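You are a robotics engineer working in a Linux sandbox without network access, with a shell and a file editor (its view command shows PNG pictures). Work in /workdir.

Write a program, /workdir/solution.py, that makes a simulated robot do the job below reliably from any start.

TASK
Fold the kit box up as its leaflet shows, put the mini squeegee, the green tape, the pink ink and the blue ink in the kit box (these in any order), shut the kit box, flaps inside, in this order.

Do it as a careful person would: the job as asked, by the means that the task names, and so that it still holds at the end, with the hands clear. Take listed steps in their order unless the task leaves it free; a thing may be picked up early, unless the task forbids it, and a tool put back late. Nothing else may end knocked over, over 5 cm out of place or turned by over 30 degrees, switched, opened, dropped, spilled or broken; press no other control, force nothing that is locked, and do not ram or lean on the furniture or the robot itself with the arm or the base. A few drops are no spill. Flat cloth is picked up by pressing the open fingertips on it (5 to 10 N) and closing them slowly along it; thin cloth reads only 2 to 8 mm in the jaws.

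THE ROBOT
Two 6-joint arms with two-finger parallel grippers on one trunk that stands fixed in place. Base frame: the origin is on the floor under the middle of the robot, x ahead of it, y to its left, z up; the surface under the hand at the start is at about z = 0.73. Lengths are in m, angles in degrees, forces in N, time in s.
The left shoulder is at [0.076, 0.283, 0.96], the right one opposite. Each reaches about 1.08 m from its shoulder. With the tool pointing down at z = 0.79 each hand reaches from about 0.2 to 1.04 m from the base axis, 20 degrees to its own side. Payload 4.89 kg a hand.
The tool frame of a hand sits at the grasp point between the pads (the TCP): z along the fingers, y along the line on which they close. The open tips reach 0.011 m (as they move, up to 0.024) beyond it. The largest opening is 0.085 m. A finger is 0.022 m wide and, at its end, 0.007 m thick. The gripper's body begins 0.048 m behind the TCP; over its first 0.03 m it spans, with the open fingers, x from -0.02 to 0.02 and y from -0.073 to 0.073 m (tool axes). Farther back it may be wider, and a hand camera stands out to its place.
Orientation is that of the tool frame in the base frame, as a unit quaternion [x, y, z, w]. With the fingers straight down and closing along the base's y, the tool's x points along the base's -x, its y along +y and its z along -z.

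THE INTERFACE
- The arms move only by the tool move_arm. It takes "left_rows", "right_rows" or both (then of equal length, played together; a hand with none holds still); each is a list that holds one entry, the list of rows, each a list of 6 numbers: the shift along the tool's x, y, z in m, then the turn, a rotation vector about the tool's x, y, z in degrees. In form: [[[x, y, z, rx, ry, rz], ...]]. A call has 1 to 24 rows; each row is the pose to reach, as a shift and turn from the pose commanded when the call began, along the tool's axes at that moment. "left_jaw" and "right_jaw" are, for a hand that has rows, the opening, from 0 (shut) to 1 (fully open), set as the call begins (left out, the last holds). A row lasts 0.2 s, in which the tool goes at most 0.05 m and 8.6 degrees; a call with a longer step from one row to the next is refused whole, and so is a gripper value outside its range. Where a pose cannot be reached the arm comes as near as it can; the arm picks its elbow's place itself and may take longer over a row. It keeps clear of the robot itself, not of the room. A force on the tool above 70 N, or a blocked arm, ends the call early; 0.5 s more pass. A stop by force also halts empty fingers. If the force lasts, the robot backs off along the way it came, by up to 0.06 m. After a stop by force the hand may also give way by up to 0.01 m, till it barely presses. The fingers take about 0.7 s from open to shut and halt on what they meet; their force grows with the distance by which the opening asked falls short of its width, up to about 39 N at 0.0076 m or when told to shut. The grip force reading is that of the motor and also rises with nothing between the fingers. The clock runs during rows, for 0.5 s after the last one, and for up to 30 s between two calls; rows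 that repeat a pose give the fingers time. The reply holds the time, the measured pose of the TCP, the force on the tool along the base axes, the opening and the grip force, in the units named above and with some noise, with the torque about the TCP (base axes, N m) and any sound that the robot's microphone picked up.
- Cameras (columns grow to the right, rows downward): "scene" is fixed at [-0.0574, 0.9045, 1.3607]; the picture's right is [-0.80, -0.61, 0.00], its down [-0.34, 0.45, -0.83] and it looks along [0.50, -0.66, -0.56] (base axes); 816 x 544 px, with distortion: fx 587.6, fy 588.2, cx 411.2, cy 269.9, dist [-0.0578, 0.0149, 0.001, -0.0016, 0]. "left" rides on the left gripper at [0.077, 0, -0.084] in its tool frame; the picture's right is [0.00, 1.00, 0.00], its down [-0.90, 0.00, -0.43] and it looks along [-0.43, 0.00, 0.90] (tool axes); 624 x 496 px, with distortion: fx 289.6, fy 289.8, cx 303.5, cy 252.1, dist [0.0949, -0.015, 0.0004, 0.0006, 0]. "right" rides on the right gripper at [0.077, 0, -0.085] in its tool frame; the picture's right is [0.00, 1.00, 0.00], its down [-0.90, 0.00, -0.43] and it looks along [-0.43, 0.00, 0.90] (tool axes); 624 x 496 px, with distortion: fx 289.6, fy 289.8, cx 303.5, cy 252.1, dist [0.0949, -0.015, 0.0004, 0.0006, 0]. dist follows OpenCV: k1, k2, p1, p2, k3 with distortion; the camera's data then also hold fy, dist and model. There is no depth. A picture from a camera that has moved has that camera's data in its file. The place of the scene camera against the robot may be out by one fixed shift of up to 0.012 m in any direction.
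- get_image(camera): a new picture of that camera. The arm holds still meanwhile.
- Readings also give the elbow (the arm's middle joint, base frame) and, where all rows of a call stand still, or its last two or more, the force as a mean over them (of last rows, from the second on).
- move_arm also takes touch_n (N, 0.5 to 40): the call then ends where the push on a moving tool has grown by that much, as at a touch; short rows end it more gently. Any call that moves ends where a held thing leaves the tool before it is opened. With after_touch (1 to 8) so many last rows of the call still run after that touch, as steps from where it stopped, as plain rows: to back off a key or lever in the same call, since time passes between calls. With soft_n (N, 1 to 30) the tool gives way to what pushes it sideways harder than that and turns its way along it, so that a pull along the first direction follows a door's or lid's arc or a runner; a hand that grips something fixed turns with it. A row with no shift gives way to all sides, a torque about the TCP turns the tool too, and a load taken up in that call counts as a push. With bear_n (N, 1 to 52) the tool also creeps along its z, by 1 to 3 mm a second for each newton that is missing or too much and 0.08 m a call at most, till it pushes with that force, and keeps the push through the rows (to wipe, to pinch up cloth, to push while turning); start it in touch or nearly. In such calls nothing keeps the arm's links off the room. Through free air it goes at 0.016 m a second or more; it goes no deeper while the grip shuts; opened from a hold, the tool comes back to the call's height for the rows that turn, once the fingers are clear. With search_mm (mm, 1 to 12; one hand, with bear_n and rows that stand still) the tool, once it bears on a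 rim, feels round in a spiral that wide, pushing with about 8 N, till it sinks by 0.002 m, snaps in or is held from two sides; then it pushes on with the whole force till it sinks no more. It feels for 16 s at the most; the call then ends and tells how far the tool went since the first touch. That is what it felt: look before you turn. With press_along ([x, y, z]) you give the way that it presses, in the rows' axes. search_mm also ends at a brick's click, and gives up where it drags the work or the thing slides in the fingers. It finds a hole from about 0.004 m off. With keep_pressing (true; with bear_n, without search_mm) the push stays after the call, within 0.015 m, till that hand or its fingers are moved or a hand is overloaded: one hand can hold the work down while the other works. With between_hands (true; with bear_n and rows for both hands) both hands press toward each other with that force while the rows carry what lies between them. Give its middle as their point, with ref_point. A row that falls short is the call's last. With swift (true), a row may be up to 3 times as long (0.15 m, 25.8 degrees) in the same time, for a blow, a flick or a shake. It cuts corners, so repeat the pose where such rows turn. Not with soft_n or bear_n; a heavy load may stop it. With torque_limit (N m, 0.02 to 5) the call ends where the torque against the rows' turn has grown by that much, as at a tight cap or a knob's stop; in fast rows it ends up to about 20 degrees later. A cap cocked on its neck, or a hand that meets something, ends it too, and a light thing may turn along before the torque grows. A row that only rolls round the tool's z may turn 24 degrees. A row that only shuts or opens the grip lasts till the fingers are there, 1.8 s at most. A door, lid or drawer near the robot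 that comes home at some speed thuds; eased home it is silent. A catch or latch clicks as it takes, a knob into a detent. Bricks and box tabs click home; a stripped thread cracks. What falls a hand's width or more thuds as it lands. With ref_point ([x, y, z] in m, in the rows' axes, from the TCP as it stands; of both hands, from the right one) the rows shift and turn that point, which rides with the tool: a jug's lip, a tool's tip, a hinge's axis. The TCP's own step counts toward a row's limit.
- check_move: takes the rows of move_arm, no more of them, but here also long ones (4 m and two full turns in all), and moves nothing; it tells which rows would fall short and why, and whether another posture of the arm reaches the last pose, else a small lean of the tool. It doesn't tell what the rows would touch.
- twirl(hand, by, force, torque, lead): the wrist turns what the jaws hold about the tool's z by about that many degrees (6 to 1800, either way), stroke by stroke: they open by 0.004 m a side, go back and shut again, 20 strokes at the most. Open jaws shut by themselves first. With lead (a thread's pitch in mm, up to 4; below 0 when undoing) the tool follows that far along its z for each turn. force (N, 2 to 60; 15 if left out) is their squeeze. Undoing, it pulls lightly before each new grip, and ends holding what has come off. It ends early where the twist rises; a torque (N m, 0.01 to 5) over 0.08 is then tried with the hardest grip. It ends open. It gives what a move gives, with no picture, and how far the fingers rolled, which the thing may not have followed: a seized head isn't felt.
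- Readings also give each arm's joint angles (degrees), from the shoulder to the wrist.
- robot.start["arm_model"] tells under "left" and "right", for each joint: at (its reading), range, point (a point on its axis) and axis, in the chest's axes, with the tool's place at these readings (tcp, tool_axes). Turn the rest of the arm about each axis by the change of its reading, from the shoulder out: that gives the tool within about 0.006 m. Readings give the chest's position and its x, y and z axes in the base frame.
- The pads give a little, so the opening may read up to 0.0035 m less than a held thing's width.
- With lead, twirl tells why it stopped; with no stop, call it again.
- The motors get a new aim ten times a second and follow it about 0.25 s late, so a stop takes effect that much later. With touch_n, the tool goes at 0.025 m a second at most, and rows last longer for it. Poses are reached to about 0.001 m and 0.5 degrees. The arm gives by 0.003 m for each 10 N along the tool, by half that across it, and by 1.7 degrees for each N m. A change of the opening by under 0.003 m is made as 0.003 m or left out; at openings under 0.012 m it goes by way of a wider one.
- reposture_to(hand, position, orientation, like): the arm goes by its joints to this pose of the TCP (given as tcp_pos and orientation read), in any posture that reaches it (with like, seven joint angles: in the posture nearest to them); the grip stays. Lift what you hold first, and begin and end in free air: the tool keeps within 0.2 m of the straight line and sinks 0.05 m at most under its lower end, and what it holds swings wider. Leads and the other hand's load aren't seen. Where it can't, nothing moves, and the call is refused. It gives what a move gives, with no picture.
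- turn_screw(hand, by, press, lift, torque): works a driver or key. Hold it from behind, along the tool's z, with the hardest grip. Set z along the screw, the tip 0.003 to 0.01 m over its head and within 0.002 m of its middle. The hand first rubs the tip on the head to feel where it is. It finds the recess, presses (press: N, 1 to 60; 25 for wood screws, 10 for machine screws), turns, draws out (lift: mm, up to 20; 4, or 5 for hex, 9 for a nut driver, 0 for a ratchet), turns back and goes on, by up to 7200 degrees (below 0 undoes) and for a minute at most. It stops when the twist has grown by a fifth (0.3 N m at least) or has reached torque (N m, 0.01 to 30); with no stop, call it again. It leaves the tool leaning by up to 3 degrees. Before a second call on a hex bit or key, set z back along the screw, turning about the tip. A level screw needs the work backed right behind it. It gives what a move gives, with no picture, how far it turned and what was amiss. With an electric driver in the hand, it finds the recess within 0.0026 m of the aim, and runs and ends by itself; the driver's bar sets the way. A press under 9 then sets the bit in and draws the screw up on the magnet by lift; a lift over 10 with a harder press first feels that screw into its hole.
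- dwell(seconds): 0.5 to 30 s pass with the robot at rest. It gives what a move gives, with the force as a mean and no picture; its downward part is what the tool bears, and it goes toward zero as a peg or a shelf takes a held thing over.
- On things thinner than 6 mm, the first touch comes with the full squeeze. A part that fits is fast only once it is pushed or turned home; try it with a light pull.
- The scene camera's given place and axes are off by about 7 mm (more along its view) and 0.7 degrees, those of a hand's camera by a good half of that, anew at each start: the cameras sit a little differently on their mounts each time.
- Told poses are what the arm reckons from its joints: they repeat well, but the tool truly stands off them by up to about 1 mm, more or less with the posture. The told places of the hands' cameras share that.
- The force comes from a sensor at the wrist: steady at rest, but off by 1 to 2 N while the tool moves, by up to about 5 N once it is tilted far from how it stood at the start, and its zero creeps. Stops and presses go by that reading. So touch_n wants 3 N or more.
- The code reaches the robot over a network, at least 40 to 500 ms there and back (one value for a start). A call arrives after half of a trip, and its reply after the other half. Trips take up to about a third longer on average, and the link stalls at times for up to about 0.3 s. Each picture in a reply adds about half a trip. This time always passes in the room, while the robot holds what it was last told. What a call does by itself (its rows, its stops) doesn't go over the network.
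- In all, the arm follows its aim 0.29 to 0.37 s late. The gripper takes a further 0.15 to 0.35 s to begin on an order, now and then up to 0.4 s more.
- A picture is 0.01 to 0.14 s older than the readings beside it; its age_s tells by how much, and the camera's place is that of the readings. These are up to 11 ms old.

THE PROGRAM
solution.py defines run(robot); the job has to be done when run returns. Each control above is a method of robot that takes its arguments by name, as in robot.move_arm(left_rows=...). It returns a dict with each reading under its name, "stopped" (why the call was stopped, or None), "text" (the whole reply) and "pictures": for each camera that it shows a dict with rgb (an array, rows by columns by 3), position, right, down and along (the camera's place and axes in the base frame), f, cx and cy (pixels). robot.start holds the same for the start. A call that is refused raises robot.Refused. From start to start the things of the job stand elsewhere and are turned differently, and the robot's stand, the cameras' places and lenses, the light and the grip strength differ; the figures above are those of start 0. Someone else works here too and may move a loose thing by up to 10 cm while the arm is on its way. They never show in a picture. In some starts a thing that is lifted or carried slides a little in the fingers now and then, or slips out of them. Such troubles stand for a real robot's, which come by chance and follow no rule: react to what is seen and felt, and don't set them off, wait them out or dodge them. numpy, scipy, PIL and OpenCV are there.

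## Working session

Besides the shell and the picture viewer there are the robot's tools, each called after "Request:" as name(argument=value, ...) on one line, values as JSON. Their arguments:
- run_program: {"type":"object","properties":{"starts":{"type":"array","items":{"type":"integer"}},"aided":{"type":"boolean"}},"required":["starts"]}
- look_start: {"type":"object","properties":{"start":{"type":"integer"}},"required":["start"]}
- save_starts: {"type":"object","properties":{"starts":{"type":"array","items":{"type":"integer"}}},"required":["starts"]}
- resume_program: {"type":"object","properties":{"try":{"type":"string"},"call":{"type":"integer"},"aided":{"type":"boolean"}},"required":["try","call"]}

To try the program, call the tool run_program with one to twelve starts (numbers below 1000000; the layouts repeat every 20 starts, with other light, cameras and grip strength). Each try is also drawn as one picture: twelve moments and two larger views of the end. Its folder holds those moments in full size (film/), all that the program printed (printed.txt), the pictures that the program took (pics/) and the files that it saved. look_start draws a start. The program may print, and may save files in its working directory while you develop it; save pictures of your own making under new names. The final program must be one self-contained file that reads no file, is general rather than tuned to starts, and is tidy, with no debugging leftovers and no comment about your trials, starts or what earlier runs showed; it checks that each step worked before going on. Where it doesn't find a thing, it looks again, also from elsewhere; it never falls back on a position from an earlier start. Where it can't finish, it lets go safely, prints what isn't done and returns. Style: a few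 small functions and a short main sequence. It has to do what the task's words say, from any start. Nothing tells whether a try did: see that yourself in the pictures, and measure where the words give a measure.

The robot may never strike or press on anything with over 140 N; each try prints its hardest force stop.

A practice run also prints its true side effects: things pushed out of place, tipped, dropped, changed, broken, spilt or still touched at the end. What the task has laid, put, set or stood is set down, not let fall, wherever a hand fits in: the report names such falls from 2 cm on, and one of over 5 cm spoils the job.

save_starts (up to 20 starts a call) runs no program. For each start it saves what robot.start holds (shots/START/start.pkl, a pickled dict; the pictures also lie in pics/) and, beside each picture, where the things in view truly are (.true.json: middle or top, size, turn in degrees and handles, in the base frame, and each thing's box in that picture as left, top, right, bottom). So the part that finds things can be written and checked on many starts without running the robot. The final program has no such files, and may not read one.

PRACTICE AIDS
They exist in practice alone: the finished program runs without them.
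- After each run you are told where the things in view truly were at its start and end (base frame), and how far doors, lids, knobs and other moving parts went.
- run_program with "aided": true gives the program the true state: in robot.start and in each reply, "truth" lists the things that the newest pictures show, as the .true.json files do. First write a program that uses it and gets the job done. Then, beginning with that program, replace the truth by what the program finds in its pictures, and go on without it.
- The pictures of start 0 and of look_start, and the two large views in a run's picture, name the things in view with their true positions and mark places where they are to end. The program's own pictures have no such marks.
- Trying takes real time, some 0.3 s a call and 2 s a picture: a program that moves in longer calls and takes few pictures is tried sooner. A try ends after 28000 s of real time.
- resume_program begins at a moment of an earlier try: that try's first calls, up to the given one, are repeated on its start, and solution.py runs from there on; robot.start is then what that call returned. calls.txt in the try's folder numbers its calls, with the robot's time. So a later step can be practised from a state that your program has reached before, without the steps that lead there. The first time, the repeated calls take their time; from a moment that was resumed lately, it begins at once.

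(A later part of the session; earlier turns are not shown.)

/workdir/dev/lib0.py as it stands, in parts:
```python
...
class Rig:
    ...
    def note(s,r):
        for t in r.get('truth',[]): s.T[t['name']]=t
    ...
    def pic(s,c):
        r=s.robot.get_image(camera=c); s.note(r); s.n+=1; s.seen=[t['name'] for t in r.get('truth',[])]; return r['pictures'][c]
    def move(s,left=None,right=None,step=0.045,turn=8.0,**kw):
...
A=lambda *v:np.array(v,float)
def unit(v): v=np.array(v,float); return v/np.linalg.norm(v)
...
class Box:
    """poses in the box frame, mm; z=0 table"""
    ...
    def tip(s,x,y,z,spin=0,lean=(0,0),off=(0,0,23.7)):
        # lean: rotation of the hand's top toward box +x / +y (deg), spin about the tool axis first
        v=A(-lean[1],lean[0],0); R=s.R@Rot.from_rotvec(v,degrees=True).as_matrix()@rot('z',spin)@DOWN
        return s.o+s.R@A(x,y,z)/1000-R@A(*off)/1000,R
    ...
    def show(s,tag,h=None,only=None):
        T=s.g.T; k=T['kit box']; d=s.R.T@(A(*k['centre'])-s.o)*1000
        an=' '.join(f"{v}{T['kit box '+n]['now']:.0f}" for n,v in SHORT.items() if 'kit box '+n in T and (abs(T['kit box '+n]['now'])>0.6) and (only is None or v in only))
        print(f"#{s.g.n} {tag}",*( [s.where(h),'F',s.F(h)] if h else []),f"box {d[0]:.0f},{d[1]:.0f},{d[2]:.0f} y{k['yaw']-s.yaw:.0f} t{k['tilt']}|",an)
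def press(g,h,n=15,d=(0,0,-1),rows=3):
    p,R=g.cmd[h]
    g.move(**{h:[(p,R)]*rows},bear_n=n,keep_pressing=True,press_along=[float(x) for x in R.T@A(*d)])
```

```bash
cd /workdir; cat > dev/lib1.py <<'EOF'
cos=lambda a:np.cos(np.radians(a)); sin=lambda a:np.sin(np.radians(a))
UP=A(0,0,1)
def about(v,a): return Rot.from_rotvec(unit(v)*a,degrees=True).as_matrix()
def tool(xdir,lean=(0,0)):
    x=unit([xdir[0],xdir[1],0]); R=np.c_[x,np.cross(-UP,x),-UP]
    return Rot.from_rotvec(A(-lean[1],lean[0],0),degrees=True).as_matrix()@R
def at(b,p,R,off=(0,0,23.7)):
    R=b.R@R; return b.o+(b.R@A(*p)-R@A(*off))/1000,R
def wait(g,t): g.r=g.robot.dwell(seconds=t); g.note(g.r)
def hold(g,b,h,x,y,lean,n=40,z=3,xdir=(0,-1),high=120):
    R=tool(xdir,lean); off=(11*np.sign(-R[2,0]),0,22)
    g.move(**{h:[at(b,(x,y,high),R,off),at(b,(x,y,z+6),R,off)],h+'_jaw':0.5})
    press(g,h,n)
def rise(g,h,z=0.88):
    p,R=g.cmd[h]; g.move(**{h:[(A(p[0],p[1],max(z,p[2])),R)]})
def fold_flat(g,b,h,o,u,L,R,top,push=9,dbg=True,r2=None,t=5):
    o=A(*o,0); u=A(*u,0); a=np.degrees(np.arcsin(abs(R[2,1])))
    off=(-11*np.sign(R[:,0]@u),0,23.7); drop=3*sin(a)+4*(1-cos(a))
    P=lambda r,z:at(b,o+u*r+UP*(z+drop),R,off)
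    def mv(tag,w,**k):
        g.move(**{h:w},**k)
        if dbg: b.show(tag,h)
    g.move(**{h:[P(L+7,110),P(L+7,6),P(L+7,-0.3)],h+'_jaw':0})
    mv('edge',[P(L-push,-0.3)]*2,step=0.003)
    mv('lift1',[P(L*cos(k)-push,(L-3)*sin(k)) for k in range(4,33,4)])
    g.move(**{h:[P(L+5,20),P(L+5,2)]})
    mv('lift2',[P((L-5)*cos(k)-2,max(2,(L-2.5)*sin(k)-8)) for k in range(10,61,5)])
    r=r2 or L-12
    arc=[P(r*cos(k)+1.5*sin(k),1.5+r*sin(k)-1.5*cos(k)) for k in list(range(70,top,10))+[top]]
    mv('over',arc); wait(g,t)
    b.show('held',h)
    return P
EOF
cat dev/lib0.py dev/lib1.py - > solution.py <<'EOF'
def ear(g,b,h,sx,sy,R,top=150):
    s=76; ax=A(sx*cos(s),0,sin(s)); n=A(sx*sin(s),0,-cos(s)); e=A(0,sy,0); o=A(sx*86.5,sy*88.2,1.5)+ax*22
    def P(k,z=0,r=38,d=11.5):
        along=e*cos(k)-n*sin(k); out=n*cos(k)+e*sin(k); p=o+along*r+out*d; p[2]=20+z
        return at(b,p,R)
    g.move(**{h:[P(-15,90),P(-15)],h+'_jaw':0})
    g.move(**{h:[P(k) for k in range(0,91,10)]}); b.show('e90',h)
    g.move(**{h:[P(k) for k in range(100,top+1,10)]}); wait(g,4); b.show('etop',h)
    g.move(**{h:[P(top-10),P(top-20),P(top-20,90)]}); b.show('eoff',h)
def run(robot):
    g=Rig(robot); b=Box(g)
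    g.move(left=[b.tip(0,60,220)],right=[b.tip(100,-200,200)],left_jaw=0.5,right_jaw=0)
    g.pic('scene')
    hold(g,b,'left',0,5,(0,30),45)
    for s in (1,-1):
        P=fold_flat(g,b,'right',(s*86.5,-5),(s,0),48.5,tool((-1,0),(0,-20)),127)
        g.move(right=[P(5,40),P(30,45),P(30,110)]); b.show('off')
        if s==1: g.move(right=[at(b,(0,-120,130),tool((-1,0),(0,-20)))])
    g.pic('scene')
    for sx in (-1,1): ear(g,b,'right',sx,-1,tool((-1,0),(0,-10)))
    g.pic('scene')
EOF
```

```text
(no output)
```

Request:
run_program(starts=[16], aided=true)

```text
start 16: the program ran to its end; ended at 84 s after 33 calls; force stops 1, the hardest at 70 N; side effects: kit is still touched; kit left side is still touched; picture: runs/016_start16/film.png
truly, at the start (base frame, m): kit box middle [0.456, 0.087, 0.731], turned -9.0 degrees; mini squeegee middle [0.379, -0.143, 0.739], turned -94.0 degrees; kit box inside top [0.456, 0.089, 0.733], turned -9.0 degrees; green tape middle [0.354, -0.265, 0.739], turned 9.0 degrees; pink ink middle [0.556, -0.155, 0.744], turned -63.0 degrees; blue ink middle [0.307, -0.163, 0.744], turned -99.0 degrees; box leaflet middle [0.789, 0.174, 0.863], turned -80.0 degrees; kit box right back ear middle [0.584, 0.183, 0.731], turned to 0.0 degrees (shut 90.0, open 0.0); letter i block middle [0.555, -0.35, 0.742], turned -110.0 degrees; kit box right lid wing middle [0.593, 0.297, 0.731], turned to 0.0 degrees (shut 90.0, open 0.0); kit box right side middle [0.565, 0.069, 0.731], turned to 0.0 degrees (shut 90.0, open 0.0); letter p block middle [0.445, -0.355, 0.742], turned -78.0 degrees; kit box back wall middle [0.475, 0.202, 0.731], turned to -0.0 degrees (shut 90.0, open 0.0); kit box lid middle [0.493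, 0.311, 0.731], turned to 0.0 degrees (shut 90.0, open 0.0); kit box right front ear middle [0.546, -0.046, 0.731], turned to -0.0 degrees (shut 90.0, open 0.0); type leaflet middle [0.764, -0.61, 0.863], turned -90.0 degrees
truly, at the end (base frame, m): kit box middle [0.475, 0.095, 0.731], turned -2.0 degrees; mini squeegee middle [0.379, -0.143, 0.739], turned -94.0 degrees; kit box inside top [0.475, 0.097, 0.733], turned -2.0 degrees; green tape middle [0.354, -0.265, 0.739], turned 9.0 degrees; pink ink middle [0.556, -0.155, 0.744], turned -63.0 degrees; blue ink middle [0.307, -0.163, 0.744], turned -99.0 degrees; kit box left side middle [0.403, 0.098, 0.751], turned to 127.4 degrees (shut 90.0, open 0.0); kit box right side middle [0.569, 0.091, 0.754], turned to 70.5 degrees (shut 90.0, open 0.0); kit box front wall middle [0.47, -0.021, 0.732], turned to 0.0 degrees (shut 90.0, open 0.0); kit box back wall middle [0.48, 0.211, 0.731], turned to 0.0 degrees (shut 90.0, open 0.0); kit box left front ear middle [0.398, -0.019, 0.751], turned to -0.0 degrees (shut 90.0, open 0.0); kit box right front ear middle [0.564, -0.026, 0.754], turned to -0.0 degrees (shut 90.0, open 0.0); kit box left back ear middle [0.408, 0.213, 0.751], turned to -0.2 degrees (shut 90.0, open 0.0); kit box wall top middle [0.469, -0.048, 0.732], turned to -0.2 degrees (shut 90.0, open 0.0); kit box inner wall middle [0.468, -0.075, 0.732], turned to 0.7 degrees (shut 90.0, open 0.0); kit box right back ear middle [0.574, 0.206, 0.754], turned to 0.1 degrees (shut 90.0, open 0.0)
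truly, parts that move: kit box right back ear turns from 90 (shut) to 0 (open) degrees: 0 at the start, 0 to 0.1 on the way, 0.1 at the end; kit box right lid wing turns from 90 (shut) to 0 (open) degrees: 0 at the start, 0 to 0 on the way, 0 at the end; kit box right side turns from 90 (shut) to 0 (open) degrees: 0 at the start, 0 to 122.6 on the way, 70.5 at the end; kit box back wall turns from 90 (shut) to 0 (open) degrees: -0 at the start, -0 to 0.2 on the way, 0 at the end; kit box lid turns from 90 (shut) to 0 (open) degrees: 0 at the start, -0.2 to 0 on the way, -0 at the end; kit box right front ear turns from 90 (shut) to 0 (open) degrees: -0 at the start, -0 to -0 on the way, -0 at the end; kit box inner wall turns from 90 (shut) to 0 (open) degrees: 0 at the start, 0 to 0.8 on the way, 0.7 at the end; kit box wall top turns from 90 (shut) to 0 (open) degrees: -0 at the start, -0.2 to -0 on the way, -0.2 at the end
#6 edge [144.9  -5.    2.8] F [19.2  2.6  0. ] box 0,0,1 y0 t0| RS2
#7 lift1 [135.6  -4.9  29.4] F [15.5  0.2  3.9] box 0,0,1 y0 t0| RS36
#9 lift2 [119.8  -5.1  34.7] F [ 7.2 -0.1  2.1] box 0,0,1 y0 t0| RS63
#10 over [78.5 -5.  35. ] F [ 2.8 -1.   4.6] box 0,0,1 y0 t0| RS121
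#10 held [77.8 -4.8 34.6] F [ 1.9 -1.2  3.8] box 0,0,1 y0 t0| RS123
#11 off box 0,0,1 y0 t0| RS71
#14 edge [-143.9   -5.     1.4] F [-17.7  -1.1   4. ] box 2,0,1 y0 t0| RS71
#15 lift1 [-136.    -5.1   25.2] F [-16.2  -0.4   2.3] box 3,0,1 y0 t0| LS30 RS71
#17 lift2 [-119.8   -4.4   33.7] F [-7.9 -0.6  3.2] box 3,0,1 y0 t0| LS59 RS71
#18 over [-78.   -5.   34.4] F [-3.6  0.8  3.3] box 3,0,1 y0 t0| LS119 RS71
#18 held [-77.8  -5.   34.3] F [-3.1  0.6  3.2] box 3,0,1 y0 t0| LS119 RS71
#19 off box 3,0,1 y0 t0| LS69 RS71
   ! 21 ['stops so far: 1, the hardest at 70 N', 'stopped in row 6 (right hand): the force on the tool passed its limit at 70 N (the readings are from after the stop); the commanded pose is now the me']
   ! 22 ['stops so far: 1, the hardest at 70 N']
#22 e90 [ -55.9 -100.5   19.7] F [-4.1 -4.8  3.1] box 16,10,2 y6 t0| LS133 RS71 LFE1 FW-1 IW1
   ! 23 ['stops so far: 1, the hardest at 70 N']
#23 etop [-62.9 -60.8  19.8] F [-0.2 -0.  -0.3] box 18,11,1 y6 t0| LS128 RS70 IW1
   ! 24 ['stops so far: 1, the hardest at 70 N']
#24 eoff [-55.9 -72.2 109.5] F [-0.1 -0.6 -0.4] box 18,11,1 y7 t0| LS128 RS70 IW1
   ! 25 ['stops so far: 1, the hardest at 70 N']
   ! 26 ['stops so far: 1, the hardest at 70 N']
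#26 e90 [ 55.1 -99.3  19.3] F [ 1.3 -0.3 -0.5] box 18,11,1 y7 t0| LS127 RS70 IW1
   ! 27 ['stops so far: 1, the hardest at 70 N']
#27 etop [ 64.4 -60.6  19.5] F [-0.3 -0.7 -0.5] box 18,11,1 y7 t0| LS127 RS70 IW1
   ! 28 ['stops so far: 1, the hardest at 70 N']
#28 eoff [ 57.  -72.3 109.8] F [-0.3 -0.8 -0.4] box 18,11,1 y7 t0| LS127 RS70 IW1
```

View /workdir/runs/016_start16/film.png

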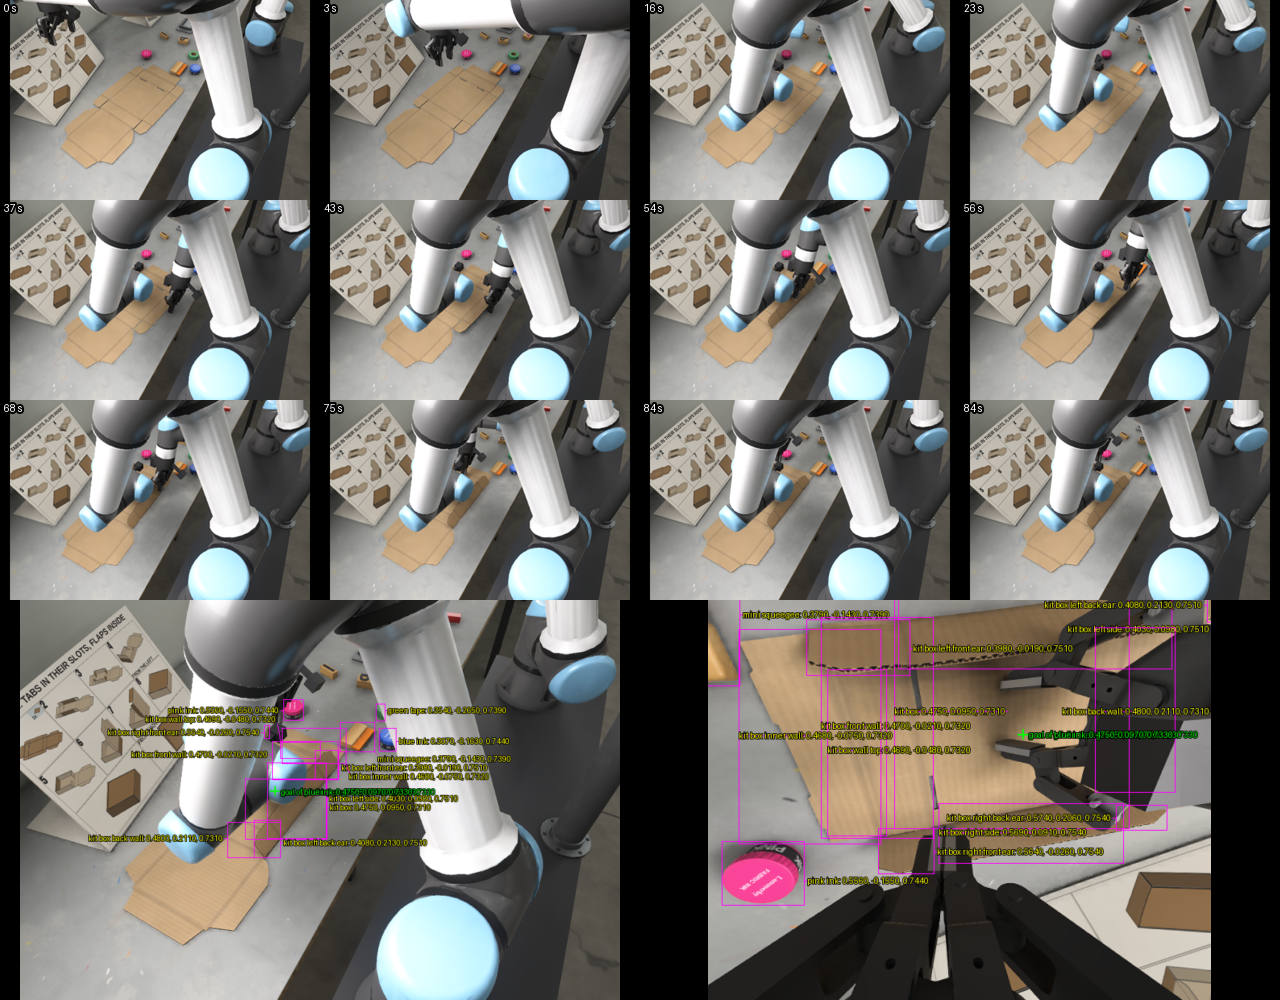

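```bash
cd /workdir; sed -n 20,24p runs/016_start16/calls.txt; cat >> dev/lib1.py <<'EOF'
def ear(g,b,h,sx,sy,R,top=150,s=72):
    ax=A(sx*cos(s),0,sin(s)); n=A(sx*sin(s),0,-cos(s)); e=A(0,sy,0); o=A(sx*86.5,sy*88.2,1.5)+ax*30
    def P(k,z=0,r=38,d=11.5):
        along=e*cos(k)-n*sin(k); out=n*cos(k)+e*sin(k); p=o+along*r+out*d; p[2]=30+z
        return at(b,p,R)
    g.move(**{h:[P(0,70,d=32),P(0,d=32)],h+'_jaw':0})
    g.move(**{h:[P(k) for k in range(0,91,10)]}); b.show('e90',h)
    g.move(**{h:[P(k) for k in range(100,top+1,10)]}); wait(g,4); b.show('etop',h)
    g.move(**{h:[P(top-10),P(top-20),P(top-20,70)]}); b.show('eoff',h)
EOF
cat dev/lib0.py dev/lib1.py - > solution.py <<'EOF'
def run(robot):
    g=Rig(robot); g.pic('scene'); g.pic('left'); b=Box(g)
    for sx in (-1,1): ear(g,b,'right',sx,-1,tool((-1,0),(0,-10)),top=160)
    g.pic('scene')
    rise(g,'left'); g.move(left=[at(b,(0,200,150),tool((-1,0),(0,10)))])
    hold(g,b,'right',0,-10,(0,-25),30,xdir=(0,1))
    for sx in (-1,1): ear(g,b,'left',sx,1,tool((-1,0),(0,10)),top=160)
    g.pic('right'); b.show('end')
EOF
```

```text
20 53.9 s dwell
21 55.5 s move_arm
22 55.8 s get_image
23 58.1 s move_arm
24 60.9 s move_arm
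```

Request:
resume_program(try="016_start16", call=22, aided=true)

```text
start 16: the program ran to its end; ended at 125 s after 28 calls; force stops 0; side effects: kit is still touched; picture: runs/017_start16/film.png
truly, at the start (base frame, m): kit box middle [0.456, 0.087, 0.731], turned -9.0 degrees; mini squeegee middle [0.379, -0.143, 0.739], turned -94.0 degrees; kit box inside top [0.456, 0.089, 0.733], turned -9.0 degrees; green tape middle [0.354, -0.265, 0.739], turned 9.0 degrees; pink ink middle [0.556, -0.155, 0.744], turned -63.0 degrees; blue ink middle [0.307, -0.163, 0.744], turned -99.0 degrees; box leaflet middle [0.789, 0.174, 0.863], turned -80.0 degrees; kit box right back ear middle [0.584, 0.183, 0.731], turned to 0.0 degrees (shut 90.0, open 0.0); letter i block middle [0.555, -0.35, 0.742], turned -110.0 degrees; kit box right lid wing middle [0.593, 0.297, 0.731], turned to 0.0 degrees (shut 90.0, open 0.0); kit box right side middle [0.565, 0.069, 0.731], turned to 0.0 degrees (shut 90.0, open 0.0); letter p block middle [0.445, -0.355, 0.742], turned -78.0 degrees; kit box back wall middle [0.475, 0.202, 0.731], turned to -0.0 degrees (shut 90.0, open 0.0); kit box lid middle [0.493, 0.311, 0.731], turned to 0.0 degrees (shut 90.0, open 0.0); kit box right front ear middle [0.546, -0.046, 0.731], turned to -0.0 degrees (shut 90.0, open 0.0); type leaflet middle [0.764, -0.61, 0.863], turned -90.0 degrees
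truly, at the end (base frame, m): kit box middle [0.46, 0.088, 0.731], turned -9.0 degrees; mini squeegee middle [0.379, -0.143, 0.739], turned -94.0 degrees; kit box inside top [0.46, 0.089, 0.733], turned -9.0 degrees; green tape middle [0.354, -0.265, 0.739], turned 9.0 degrees; blue ink middle [0.307, -0.163, 0.744], turned -99.0 degrees; kit box right back ear middle [0.546, 0.162, 0.765], turned to 92.5 degrees (shut 90.0, open 0.0); kit box right side middle [0.556, 0.072, 0.753], turned to 63.5 degrees (shut 90.0, open 0.0); kit box left side middle [0.363, 0.103, 0.753], turned to 61.4 degrees (shut 90.0, open 0.0); kit box right front ear middle [0.516, -0.01, 0.766], turned to 92.6 degrees (shut 90.0, open 0.0); kit box left front ear middle [0.374, 0.013, 0.767], turned to 91.5 degrees (shut 90.0, open 0.0); kit box front wall middle [0.441, -0.027, 0.732], turned to 0.1 degrees (shut 90.0, open 0.0); kit box left back ear middle [0.4, 0.185, 0.765], turned to 93.0 degrees (shut 90.0, open 0.0); kit box back wall middle [0.478, 0.202, 0.731], turned to 0.1 degrees (shut 90.0, open 0.0); kit box wall top middle [0.436, -0.054, 0.732], turned to -0.0 degrees (shut 90.0, open 0.0); kit box inner wall middle [0.432, -0.08, 0.732], turned to -0.0 degrees (shut 90.0, open 0.0); kit box right lid wing middle [0.596, 0.298, 0.732], turned to -0.0 degrees (shut 90.0, open 0.0)
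truly, parts that move: kit box right back ear turns from 90 (shut) to 0 (open) degrees: 0 at the start, 0 to 92.5 on the way, 92.5 at the end; kit box right lid wing turns from 90 (shut) to 0 (open) degrees: 0 at the start, 0 to 0 on the way, -0 at the end; kit box right side turns from 90 (shut) to 0 (open) degrees: 0 at the start, 0 to 122.6 on the way, 63.5 at the end; kit box back wall turns from 90 (shut) to 0 (open) degrees: -0 at the start, -0 to 0.2 on the way, 0.1 at the end; kit box lid turns from 90 (shut) to 0 (open) degrees: 0 at the start, -0.2 to 0 on the way, -0.1 at the end; kit box right front ear turns from 90 (shut) to 0 (open) degrees: -0 at the start, -0 to 159.2 on the way, 92.6 at the end; kit box inner wall turns from 90 (shut) to 0 (open) degrees: 0 at the start, 0 to 0 on the way, -0 at the end; kit box wall top turns from 90 (shut) to 0 (open) degrees: -0 at the start, -0 to -0 on the way, -0 at the end
#4 e90 [ -59.6 -100.3   30.1] F [-0.3 -1.7 -0.3] box 0,0,1 y0 t0| LS80 RS71 LFE90
#5 etop [-72.8 -56.8  30.2] F [ 1.  -0.7 -0.8] box 0,0,1 y0 t0| LS62 RS71 LFE158
#6 eoff [-64.2 -67.  100.4] F [ 0.9 -0.7 -0.5] box 0,0,1 y0 t0| LS62 RS71 LFE92
#8 e90 [ 59.9 -99.8  30.1] F [ 0.1 -1.3 -0.2] box 0,0,1 y0 t0| LS62 RS83 LFE92 RFE92
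#9 etop [ 73.7 -56.8  30.3] F [ 0.4 -1.  -0.5] box 1,0,1 y0 t0| LS62 RS63 LFE92 RFE159
#10 eoff [ 64.  -67.  100.5] F [ 0.3 -0.1 -0.6] box 1,0,1 y0 t0| LS62 RS63 LFE92 RFE93
   ! 12 ['stopped in row 3 (left hand): the held thing left the tool; the commanded pose is now the measured one']
#17 e90 [-60.2  99.9  30.5] F [-0.4  1.1  0.9] box 0,0,1 y0 t0| LS81 RS63 LFE92 RFE93 LBE93
#18 etop [-73.1  55.8  30.1] F [ 0.7 -0.5  0.2] box 0,0,1 y0 t0| LS62 RS63 LFE92 RFE93 LBE160
#19 eoff [-63.8  66.5  99.8] F [ 0.3 -0.4  0.2] box 0,0,1 y0 t0| LS61 RS63 LFE92 RFE93 LBE93
#21 e90 [ 60.2 100.   30.8] F [0.7 1.  0.2] box 1,0,1 y0 t0| LS61 RS83 LFE92 RFE93 LBE93
#22 etop [73.6 56.3 30.3] F [-0.6 -0.1  0.3] box 1,1,1 y0 t0| LS61 RS64 LFE92 RFE93 LBE93
#23 eoff [64.1 65.9 99.9] F [ 0.5 -0.4  0.1] box 1,1,1 y0 t0| LS61 RS64 LFE92 RFE93 LBE93
#24 end box 1,1,1 y0 t0| LS61 RS64 LFE92 RFE93 LBE93 RBE92
```

```bash
cd /workdir; ls; ls runs | tail -20; cat dev/lib0.py dev/lib1.py; echo ------; tail -40 solution.py
```

```text
dev
pics
runs
shots
solution.py
start0
002_start1
003_start0
004_start16
005_start16
006_start16
007_start16
008_start16
009_start16
010_start0
011_start16
012_start16
013_start16
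014_start16
015_start16
016_start16
017_start16
import numpy as np, cv2, pickle
from scipy.spatial.transform import Rotation as Rot
np.set_printoptions(precision=1,suppress=True,linewidth=200)
DOWN=np.diag([-1.,1,-1])
def rot(ax,a): return Rot.from_euler(ax,a,degrees=True).as_matrix()
class Rig:
    def __init__(s,robot):
        s.robot=robot; s.r=robot.start; s.cmd={h:s.meas(h) for h in('left','right')}; s.T={}; s.n=0
        s.note(robot.start)
    def note(s,r):
        for t in r.get('truth',[]): s.T[t['name']]=t
    def meas(s,h): return np.array(s.r[h+'_tcp_pos']),Rot.from_quat(s.r[h+'_orientation']).as_matrix()
    def force(s,h): return np.array(s.r[h+'_wrist_force'])
    def pic(s,c):
        r=s.robot.get_image(camera=c); s.note(r); s.n+=1; s.seen=[t['name'] for t in r.get('truth',[])]; return r['pictures'][c]
    def move(s,left=None,right=None,step=0.045,turn=8.0,**kw):
        W={h:[s.cmd[h]]+list(w) for h,w in(('left',left),('right',right)) if w is not None}
        D={h:[] for h in W}
        for i in range(len(next(iter(W.values())))-1):
            seg={h:(w[i+1][0]-w[i][0],Rot.from_matrix(w[i][1].T@w[i+1][1]).as_rotvec()) for h,w in W.items()}
            n=max(int(np.ceil(max(np.linalg.norm(d)/step,np.degrees(np.linalg.norm(v))/turn,1e-6))) for d,v in seg.values())
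            for h,(d,v) in seg.items():
                D[h]+=[(W[h][i][0]+d*k/n,W[h][i][1]@Rot.from_rotvec(v*k/n).as_matrix()) for k in range(1,n+1)]
        N=len(next(iter(D.values())))
        for a in range(0,N,24):
            args=dict(kw)
            for h in D:
                p0,R0=s.cmd[h]
                args[h+'_rows']=[[[float(x) for x in np.r_[R0.T@(p-p0),Rot.from_matrix(R0.T@R).as_rotvec(degrees=True)]] for p,R in D[h][a:a+24]]]
            s.r=s.robot.move_arm(**args); s.n+=1; s.note(s.r)
            extra=[l for l in s.r['text'].split('\n') if not l.startswith(('time_s','left_','right_','chest','left joints','right joints'))]
            extra=[l[:150] for l in extra if 'changed by as much as was asked' not in l]
            if extra: print('   !',s.n,extra)
            for h in D:
                p0,R0=s.cmd[h]; p1,R1=s.cmd[h]=D[h][a:a+24][-1]; m=s.meas(h)
                if s.r['stopped'] and 'touch_n' in kw:
                    u=unit(p1-p0); s.cmd[h]=(p0+u*(u@(m[0]-p0)),R1)
                elif 'bear_n' in kw:
                    u=R0@np.array(kw.get('press_along',[0,0,1.])); s.cmd[h]=(p1+u*(u@(m[0]-p1)),R1)
                elif s.r['stopped'] or 'soft_n' in kw: s.cmd[h]=m
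            if s.r['stopped']: return s.r['stopped']
    def jaw(s,h,v,n=4): s.move(**{h:[s.cmd[h]]*n,h+'_jaw':v})
A=lambda *v:np.array(v,float)
def unit(v): v=np.array(v,float); return v/np.linalg.norm(v)
SHORT={'left side':'LS','right side':'RS','left front ear':'LFE','right front ear':'RFE','left back ear':'LBE','right back ear':'RBE','front wall':'FW','wall top':'WT','inner wall':'IW','back wall':'BW','lid':'LID','left lid wing':'LW','right lid wing':'RW','lid flap':'FL'}
class Box:
    """poses in the box frame, mm; z=0 table"""
    def __init__(s,g): s.g=g; s.update()
    def update(s):
        T=s.g.T; c=A(*T['kit box']['centre']); yaw=T['kit box']['yaw']
        s.o=A(c[0],c[1],0.73); s.R=rot('z',yaw); s.yaw=yaw
    def tip(s,x,y,z,spin=0,lean=(0,0),off=(0,0,23.7)):
        # lean: rotation of the hand's top toward box +x / +y (deg), spin about the tool axis first
        v=A(-lean[1],lean[0],0); R=s.R@Rot.from_rotvec(v,degrees=True).as_matrix()@rot('z',spin)@DOWN
        return s.o+s.R@A(x,y,z)/1000-R@A(*off)/1000,R
    def where(s,h,off=(0,0,23.7)):
        p,R=s.g.meas(h); return s.R.T@(p+R@A(*off)/1000-s.o)*1000
    def F(s,h): return s.R.T@s.g.force(h)
    def show(s,tag,h=None,only=None):
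        T=s.g.T; k=T['kit box']; d=s.R.T@(A(*k['centre'])-s.o)*1000
        an=' '.join(f"{v}{T['kit box '+n]['now']:.0f}" for n,v in SHORT.items() if 'kit box '+n in T and (abs(T['kit box '+n]['now'])>0.6) and (only is None or v in only))
        print(f"#{s.g.n} {tag}",*( [s.where(h),'F',s.F(h)] if h else []),f"box {d[0]:.0f},{d[1]:.0f},{d[2]:.0f} y{k['yaw']-s.yaw:.0f} t{k['tilt']}|",an)
def press(g,h,n=15,d=(0,0,-1),rows=3):
    p,R=g.cmd[h]
    g.move(**{h:[(p,R)]*rows},bear_n=n,keep_pressing=True,press_along=[float(x) for x in R.T@A(*d)])
cos=lambda a:np.cos(np.radians(a)); sin=lambda a:np.sin(np.radians(a))
UP=A(0,0,1)
def about(v,a): return Rot.from_rotvec(unit(v)*a,degrees=True).as_matrix()
def tool(xdir,lean=(0,0)):
    x=unit([xdir[0],xdir[1],0]); R=np.c_[x,np.cross(-UP,x),-UP]
    return Rot.from_rotvec(A(-lean[1],lean[0],0),degrees=True).as_matrix()@R
def at(b,p,R,off=(0,0,23.7)):
    R=b.R@R; return b.o+(b.R@A(*p)-R@A(*off))/1000,R
def wait(g,t): g.r=g.robot.dwell(seconds=t); g.note(g.r)
def hold(g,b,h,x,y,lean,n=40,z=3,xdir=(0,-1),high=120):
    R=tool(xdir,lean); off=(11*np.sign(-R[2,0]),0,22)
    g.move(**{h:[at(b,(x,y,high),R,off),at(b,(x,y,z+6),R,off)],h+'_jaw':0.5})
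    press(g,h,n)
def rise(g,h,z=0.88):
    p,R=g.cmd[h]; g.move(**{h:[(A(p[0],p[1],max(z,p[2])),R)]})
def fold_flat(g,b,h,o,u,L,R,top,push=9,dbg=True,r2=None,t=5):
    o=A(*o,0); u=A(*u,0); a=np.degrees(np.arcsin(abs(R[2,1])))
    off=(-11*np.sign(R[:,0]@u),0,23.7); drop=3*sin(a)+4*(1-cos(a))
    P=lambda r,z:at(b,o+u*r+UP*(z+drop),R,off)
    def mv(tag,w,**k):
        g.move(**{h:w},**k)
        if dbg: b.show(tag,h)
    g.move(**{h:[P(L+7,110),P(L+7,6),P(L+7,-0.3)],h+'_jaw':0})
    mv('edge',[P(L-push,-0.3)]*2,step=0.003)
    mv('lift1',[P(L*cos(k)-push,(L-3)*sin(k)) for k in range(4,33,4)])
    g.move(**{h:[P(L+5,20),P(L+5,2)]})
    mv('lift2',[P((L-5)*cos(k)-2,max(2,(L-2.5)*sin(k)-8)) for k in range(10,61,5)])
    r=r2 or L-12
    arc=[P(r*cos(k)+1.5*sin(k),1.5+r*sin(k)-1.5*cos(k)) for k in list(range(70,top,10))+[top]]
    mv('over',arc); wait(g,t)
    b.show('held',h)
    return P
def ear(g,b,h,sx,sy,R,top=150,s=72):
    ax=A(sx*cos(s),0,sin(s)); n=A(sx*sin(s),0,-cos(s)); e=A(0,sy,0); o=A(sx*86.5,sy*88.2,1.5)+ax*30
    def P(k,z=0,r=38,d=11.5):
        along=e*cos(k)-n*sin(k); out=n*cos(k)+e*sin(k); p=o+along*r+out*d; p[2]=30+z
        return at(b,p,R)
    g.move(**{h:[P(0,70,d=32),P(0,d=32)],h+'_jaw':0})
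    g.move(**{h:[P(k) for k in range(0,91,10)]}); b.show('e90',h)
    g.move(**{h:[P(k) for k in range(100,top+1,10)]}); wait(g,4); b.show('etop',h)
    g.move(**{h:[P(top-10),P(top-20),P(top-20,70)]}); b.show('eoff',h)
------
def hold(g,b,h,x,y,lean,n=40,z=3,xdir=(0,-1),high=120):
    R=tool(xdir,lean); off=(11*np.sign(-R[2,0]),0,22)
    g.move(**{h:[at(b,(x,y,high),R,off),at(b,(x,y,z+6),R,off)],h+'_jaw':0.5})
    press(g,h,n)
def rise(g,h,z=0.88):
    p,R=g.cmd[h]; g.move(**{h:[(A(p[0],p[1],max(z,p[2])),R)]})
def fold_flat(g,b,h,o,u,L,R,top,push=9,dbg=True,r2=None,t=5):
    o=A(*o,0); u=A(*u,0); a=np.degrees(np.arcsin(abs(R[2,1])))
    off=(-11*np.sign(R[:,0]@u),0,23.7); drop=3*sin(a)+4*(1-cos(a))
    P=lambda r,z:at(b,o+u*r+UP*(z+drop),R,off)
    def mv(tag,w,**k):
        g.move(**{h:w},**k)
        if dbg: b.show(tag,h)
    g.move(**{h:[P(L+7,110),P(L+7,6),P(L+7,-0.3)],h+'_jaw':0})
    mv('edge',[P(L-push,-0.3)]*2,step=0.003)
    mv('lift1',[P(L*cos(k)-push,(L-3)*sin(k)) for k in range(4,33,4)])
    g.move(**{h:[P(L+5,20),P(L+5,2)]})
    mv('lift2',[P((L-5)*cos(k)-2,max(2,(L-2.5)*sin(k)-8)) for k in range(10,61,5)])
    r=r2 or L-12
    arc=[P(r*cos(k)+1.5*sin(k),1.5+r*sin(k)-1.5*cos(k)) for k in list(range(70,top,10))+[top]]
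    mv('over',arc); wait(g,t)
    b.show('held',h)
    return P
def ear(g,b,h,sx,sy,R,top=150,s=72):
    ax=A(sx*cos(s),0,sin(s)); n=A(sx*sin(s),0,-cos(s)); e=A(0,sy,0); o=A(sx*86.5,sy*88.2,1.5)+ax*30
    def P(k,z=0,r=38,d=11.5):
        along=e*cos(k)-n*sin(k); out=n*cos(k)+e*sin(k); p=o+along*r+out*d; p[2]=30+z
        return at(b,p,R)
    g.move(**{h:[P(0,70,d=32),P(0,d=32)],h+'_jaw':0})
    g.move(**{h:[P(k) for k in range(0,91,10)]}); b.show('e90',h)
    g.move(**{h:[P(k) for k in range(100,top+1,10)]}); wait(g,4); b.show('etop',h)
    g.move(**{h:[P(top-10),P(top-20),P(top-20,70)]}); b.show('eoff',h)
def run(robot):
    g=Rig(robot); g.pic('scene'); g.pic('left'); b=Box(g)
    for sx in (-1,1): ear(g,b,'right',sx,-1,tool((-1,0),(0,-10)),top=160)
    g.pic('scene')
    rise(g,'left'); g.move(left=[at(b,(0,200,150),tool((-1,0),(0,10)))])
    hold(g,b,'right',0,-10,(0,-25),30,xdir=(0,1))
    for sx in (-1,1): ear(g,b,'left',sx,1,tool((-1,0),(0,10)),top=160)
    g.pic('right'); b.show('end')
```

```bash
cd /workdir; cat dev/util.py; cat shots/16/pics/000_scene.true.json | head -150; ls shots/16/pics runs/017_start16
```

```text
import numpy as np, cv2, json
def load(path):
    c=json.load(open(path[:-4]+'.json')); c={k:(np.array(v) if isinstance(v,list) else v) for k,v in c.items()}
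    c['rgb']=cv2.imread(path)[:,:,::-1].copy(); return c
def project(c,P):
    P=np.asarray(P,float); d=P-c['position']
    z=d@c['along']; x=d@c['right']/z; y=d@c['down']/z
    k1,k2,p1,p2,k3=c['dist']; r2=x*x+y*y; s=1+k1*r2+k2*r2*r2+k3*r2**3
    xd=x*s+2*p1*x*y+p2*(r2+2*x*x); yd=y*s+p1*(r2+2*y*y)+2*p2*x*y
    uv=np.stack([c['f']*xd+c['cx'],c['fy']*yd+c['cy']],-1)
    uv[(z<=0)|(r2>2.5)]=-1e4
    return uv
def ortho(c,o,yaw,xr,yr,z,res):
    # rows: box y (descending), cols: box x
    X,Y=np.meshgrid(np.arange(xr[0],xr[1],res),np.arange(yr[1],yr[0],-res))
    a=np.radians(yaw);P=np.stack([o[0]+X*np.cos(a)-Y*np.sin(a),o[1]+X*np.sin(a)+Y*np.cos(a),X*0+z],-1)
    uv=project(c,P).astype(np.float32)
    return cv2.remap(c['rgb'],uv[...,0],uv[...,1],cv2.INTER_CUBIC)
{"time_s": 0.0, "things": [{"name": "kit box", "centre": [0.456, 0.087, 0.731], "size": [0.173, 0.183, 0.003], "yaw": -9.0, "tilt": 0, "foot_top_z": [0.73, 0.733], "box": [268, 206, 433, 328]}, {"name": "mini squeegee", "centre": [0.379, -0.143, 0.739], "size": [0.08, 0.05, 0.018], "yaw": -94.0, "tilt": 0, "foot_top_z": [0.73, 0.748], "box": [435, 166, 482, 206]}, {"name": "kit box inside", "top": [0.456, 0.089, 0.733], "size": [0.146, 0.146], "yaw": -9.0}, {"name": "green tape", "centre": [0.354, -0.265, 0.739], "size": [0.052, 0.052, 0.019], "yaw": 9.0, "tilt": 0, "foot_top_z": [0.73, 0.749], "box": [484, 138, 514, 165]}, {"name": "pink ink", "centre": [0.556, -0.155, 0.744], "size": [0.05, 0.05, 0.028], "yaw": -63.0, "tilt": 0, "foot_top_z": [0.73, 0.758], "box": [357, 135, 385, 163]}, {"name": "blue ink", "centre": [0.307, -0.163, 0.744], "size": [0.05, 0.05, 0.028], "yaw": -99.0, "tilt": 0, "foot_top_z": [0.73, 0.758], "box": [488, 174, 519, 205]}, {"name": "box leaflet", "centre": [0.789, 0.174, 0.863], "size":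 [0.42, 0.193, 0.265], "yaw": -80.0, "tilt": 0, "foot_top_z": [0.73, 0.995], "box": [-10, 27, 257, 344]}, {"name": "kit box right back ear", "centre": [0.584, 0.183, 0.731], "handles": [[0.583, 0.204, 0.731]], "moves": "turns", "axis": [0.99, -0.16, 0.0], "pivot": [0.58, 0.156, 0.731], "now": 0.0, "shut_open": [90.0, 0.0], "box": [226, 257, 268, 293]}, {"name": "letter i block", "centre": [0.555, -0.35, 0.742], "size": [0.019, 0.05, 0.023], "yaw": -110.0, "tilt": 0, "foot_top_z": [0.73, 0.753], "box": [408, 86, 432, 109]}, {"name": "kit box right lid wing", "centre": [0.593, 0.297, 0.731], "handles": [[0.607, 0.306, 0.731]], "moves": "turns", "axis": [-0.16, -0.99, 0.0], "pivot": [0.574, 0.297, 0.731], "now": 0.0, "shut_open": [90.0, 0.0], "box": [148, 293, 244, 370]}, {"name": "kit box right side", "centre": [0.565, 0.069, 0.731], "moves": "turns", "axis": [-0.16, -0.99, 0.0], "pivot": [0.541, 0.073, 0.731], "now": 0.0, "shut_open": [90.0, 0.0], "box": [247, 195, 345, 271]}, {"name": "letter p block", "centre": [0.445, -0.355, 0.742], "size": [0.034, 0.05, 0.023], "yaw": -78.0, "tilt": 0, "foot_top_z": [0.73, 0.753], "box": [457, 99, 487, 123]}, {"name": "kit box back wall", "centre": [0.475, 0.202, 0.731], "moves": "turns", "axis": [0.99, -0.16, 0.0], "pivot": [0.471, 0.178, 0.731], "now": -0.0, "shut_open": [90.0, 0.0], "box": [245, 272, 358, 351]}, {"name": "kit box lid", "centre": [0.493, 0.311, 0.731], "moves": "turns", "axis": [0.99, -0.16, 0.0], "pivot": [0.479, 0.225, 0.731], "now": 0.0, "shut_open": [90.0, 0.0], "box": [153, 293, 333, 442]}, {"name": "kit box right front ear", "centre": [0.546, -0.046, 0.731], "handles": [[0.538, -0.068, 0.731]], "moves": "turns", "axis": [-0.99, 0.16, 0.0], "pivot": [0.551, -0.018, 0.731], "now": -0.0, "shut_open": [90.0, 0.0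], "box": [325, 179, 367, 206]}, {"name": "type leaflet", "centre": [0.764, -0.61, 0.863], "size": [0.42, 0.193, 0.265], "yaw": -90.0, "tilt": 0, "foot_top_z": [0.73, 0.995], "box": [304, 43, 412, 76]}]}runs/017_start16:
calls.txt
film
film.png
pics
printed.txt
solution.py

shots/16/pics:
000_left.json
000_left.png
000_left.true.json
000_right.json
000_right.png
000_right.true.json
000_scene.json
000_scene.png
000_scene.true.json
```

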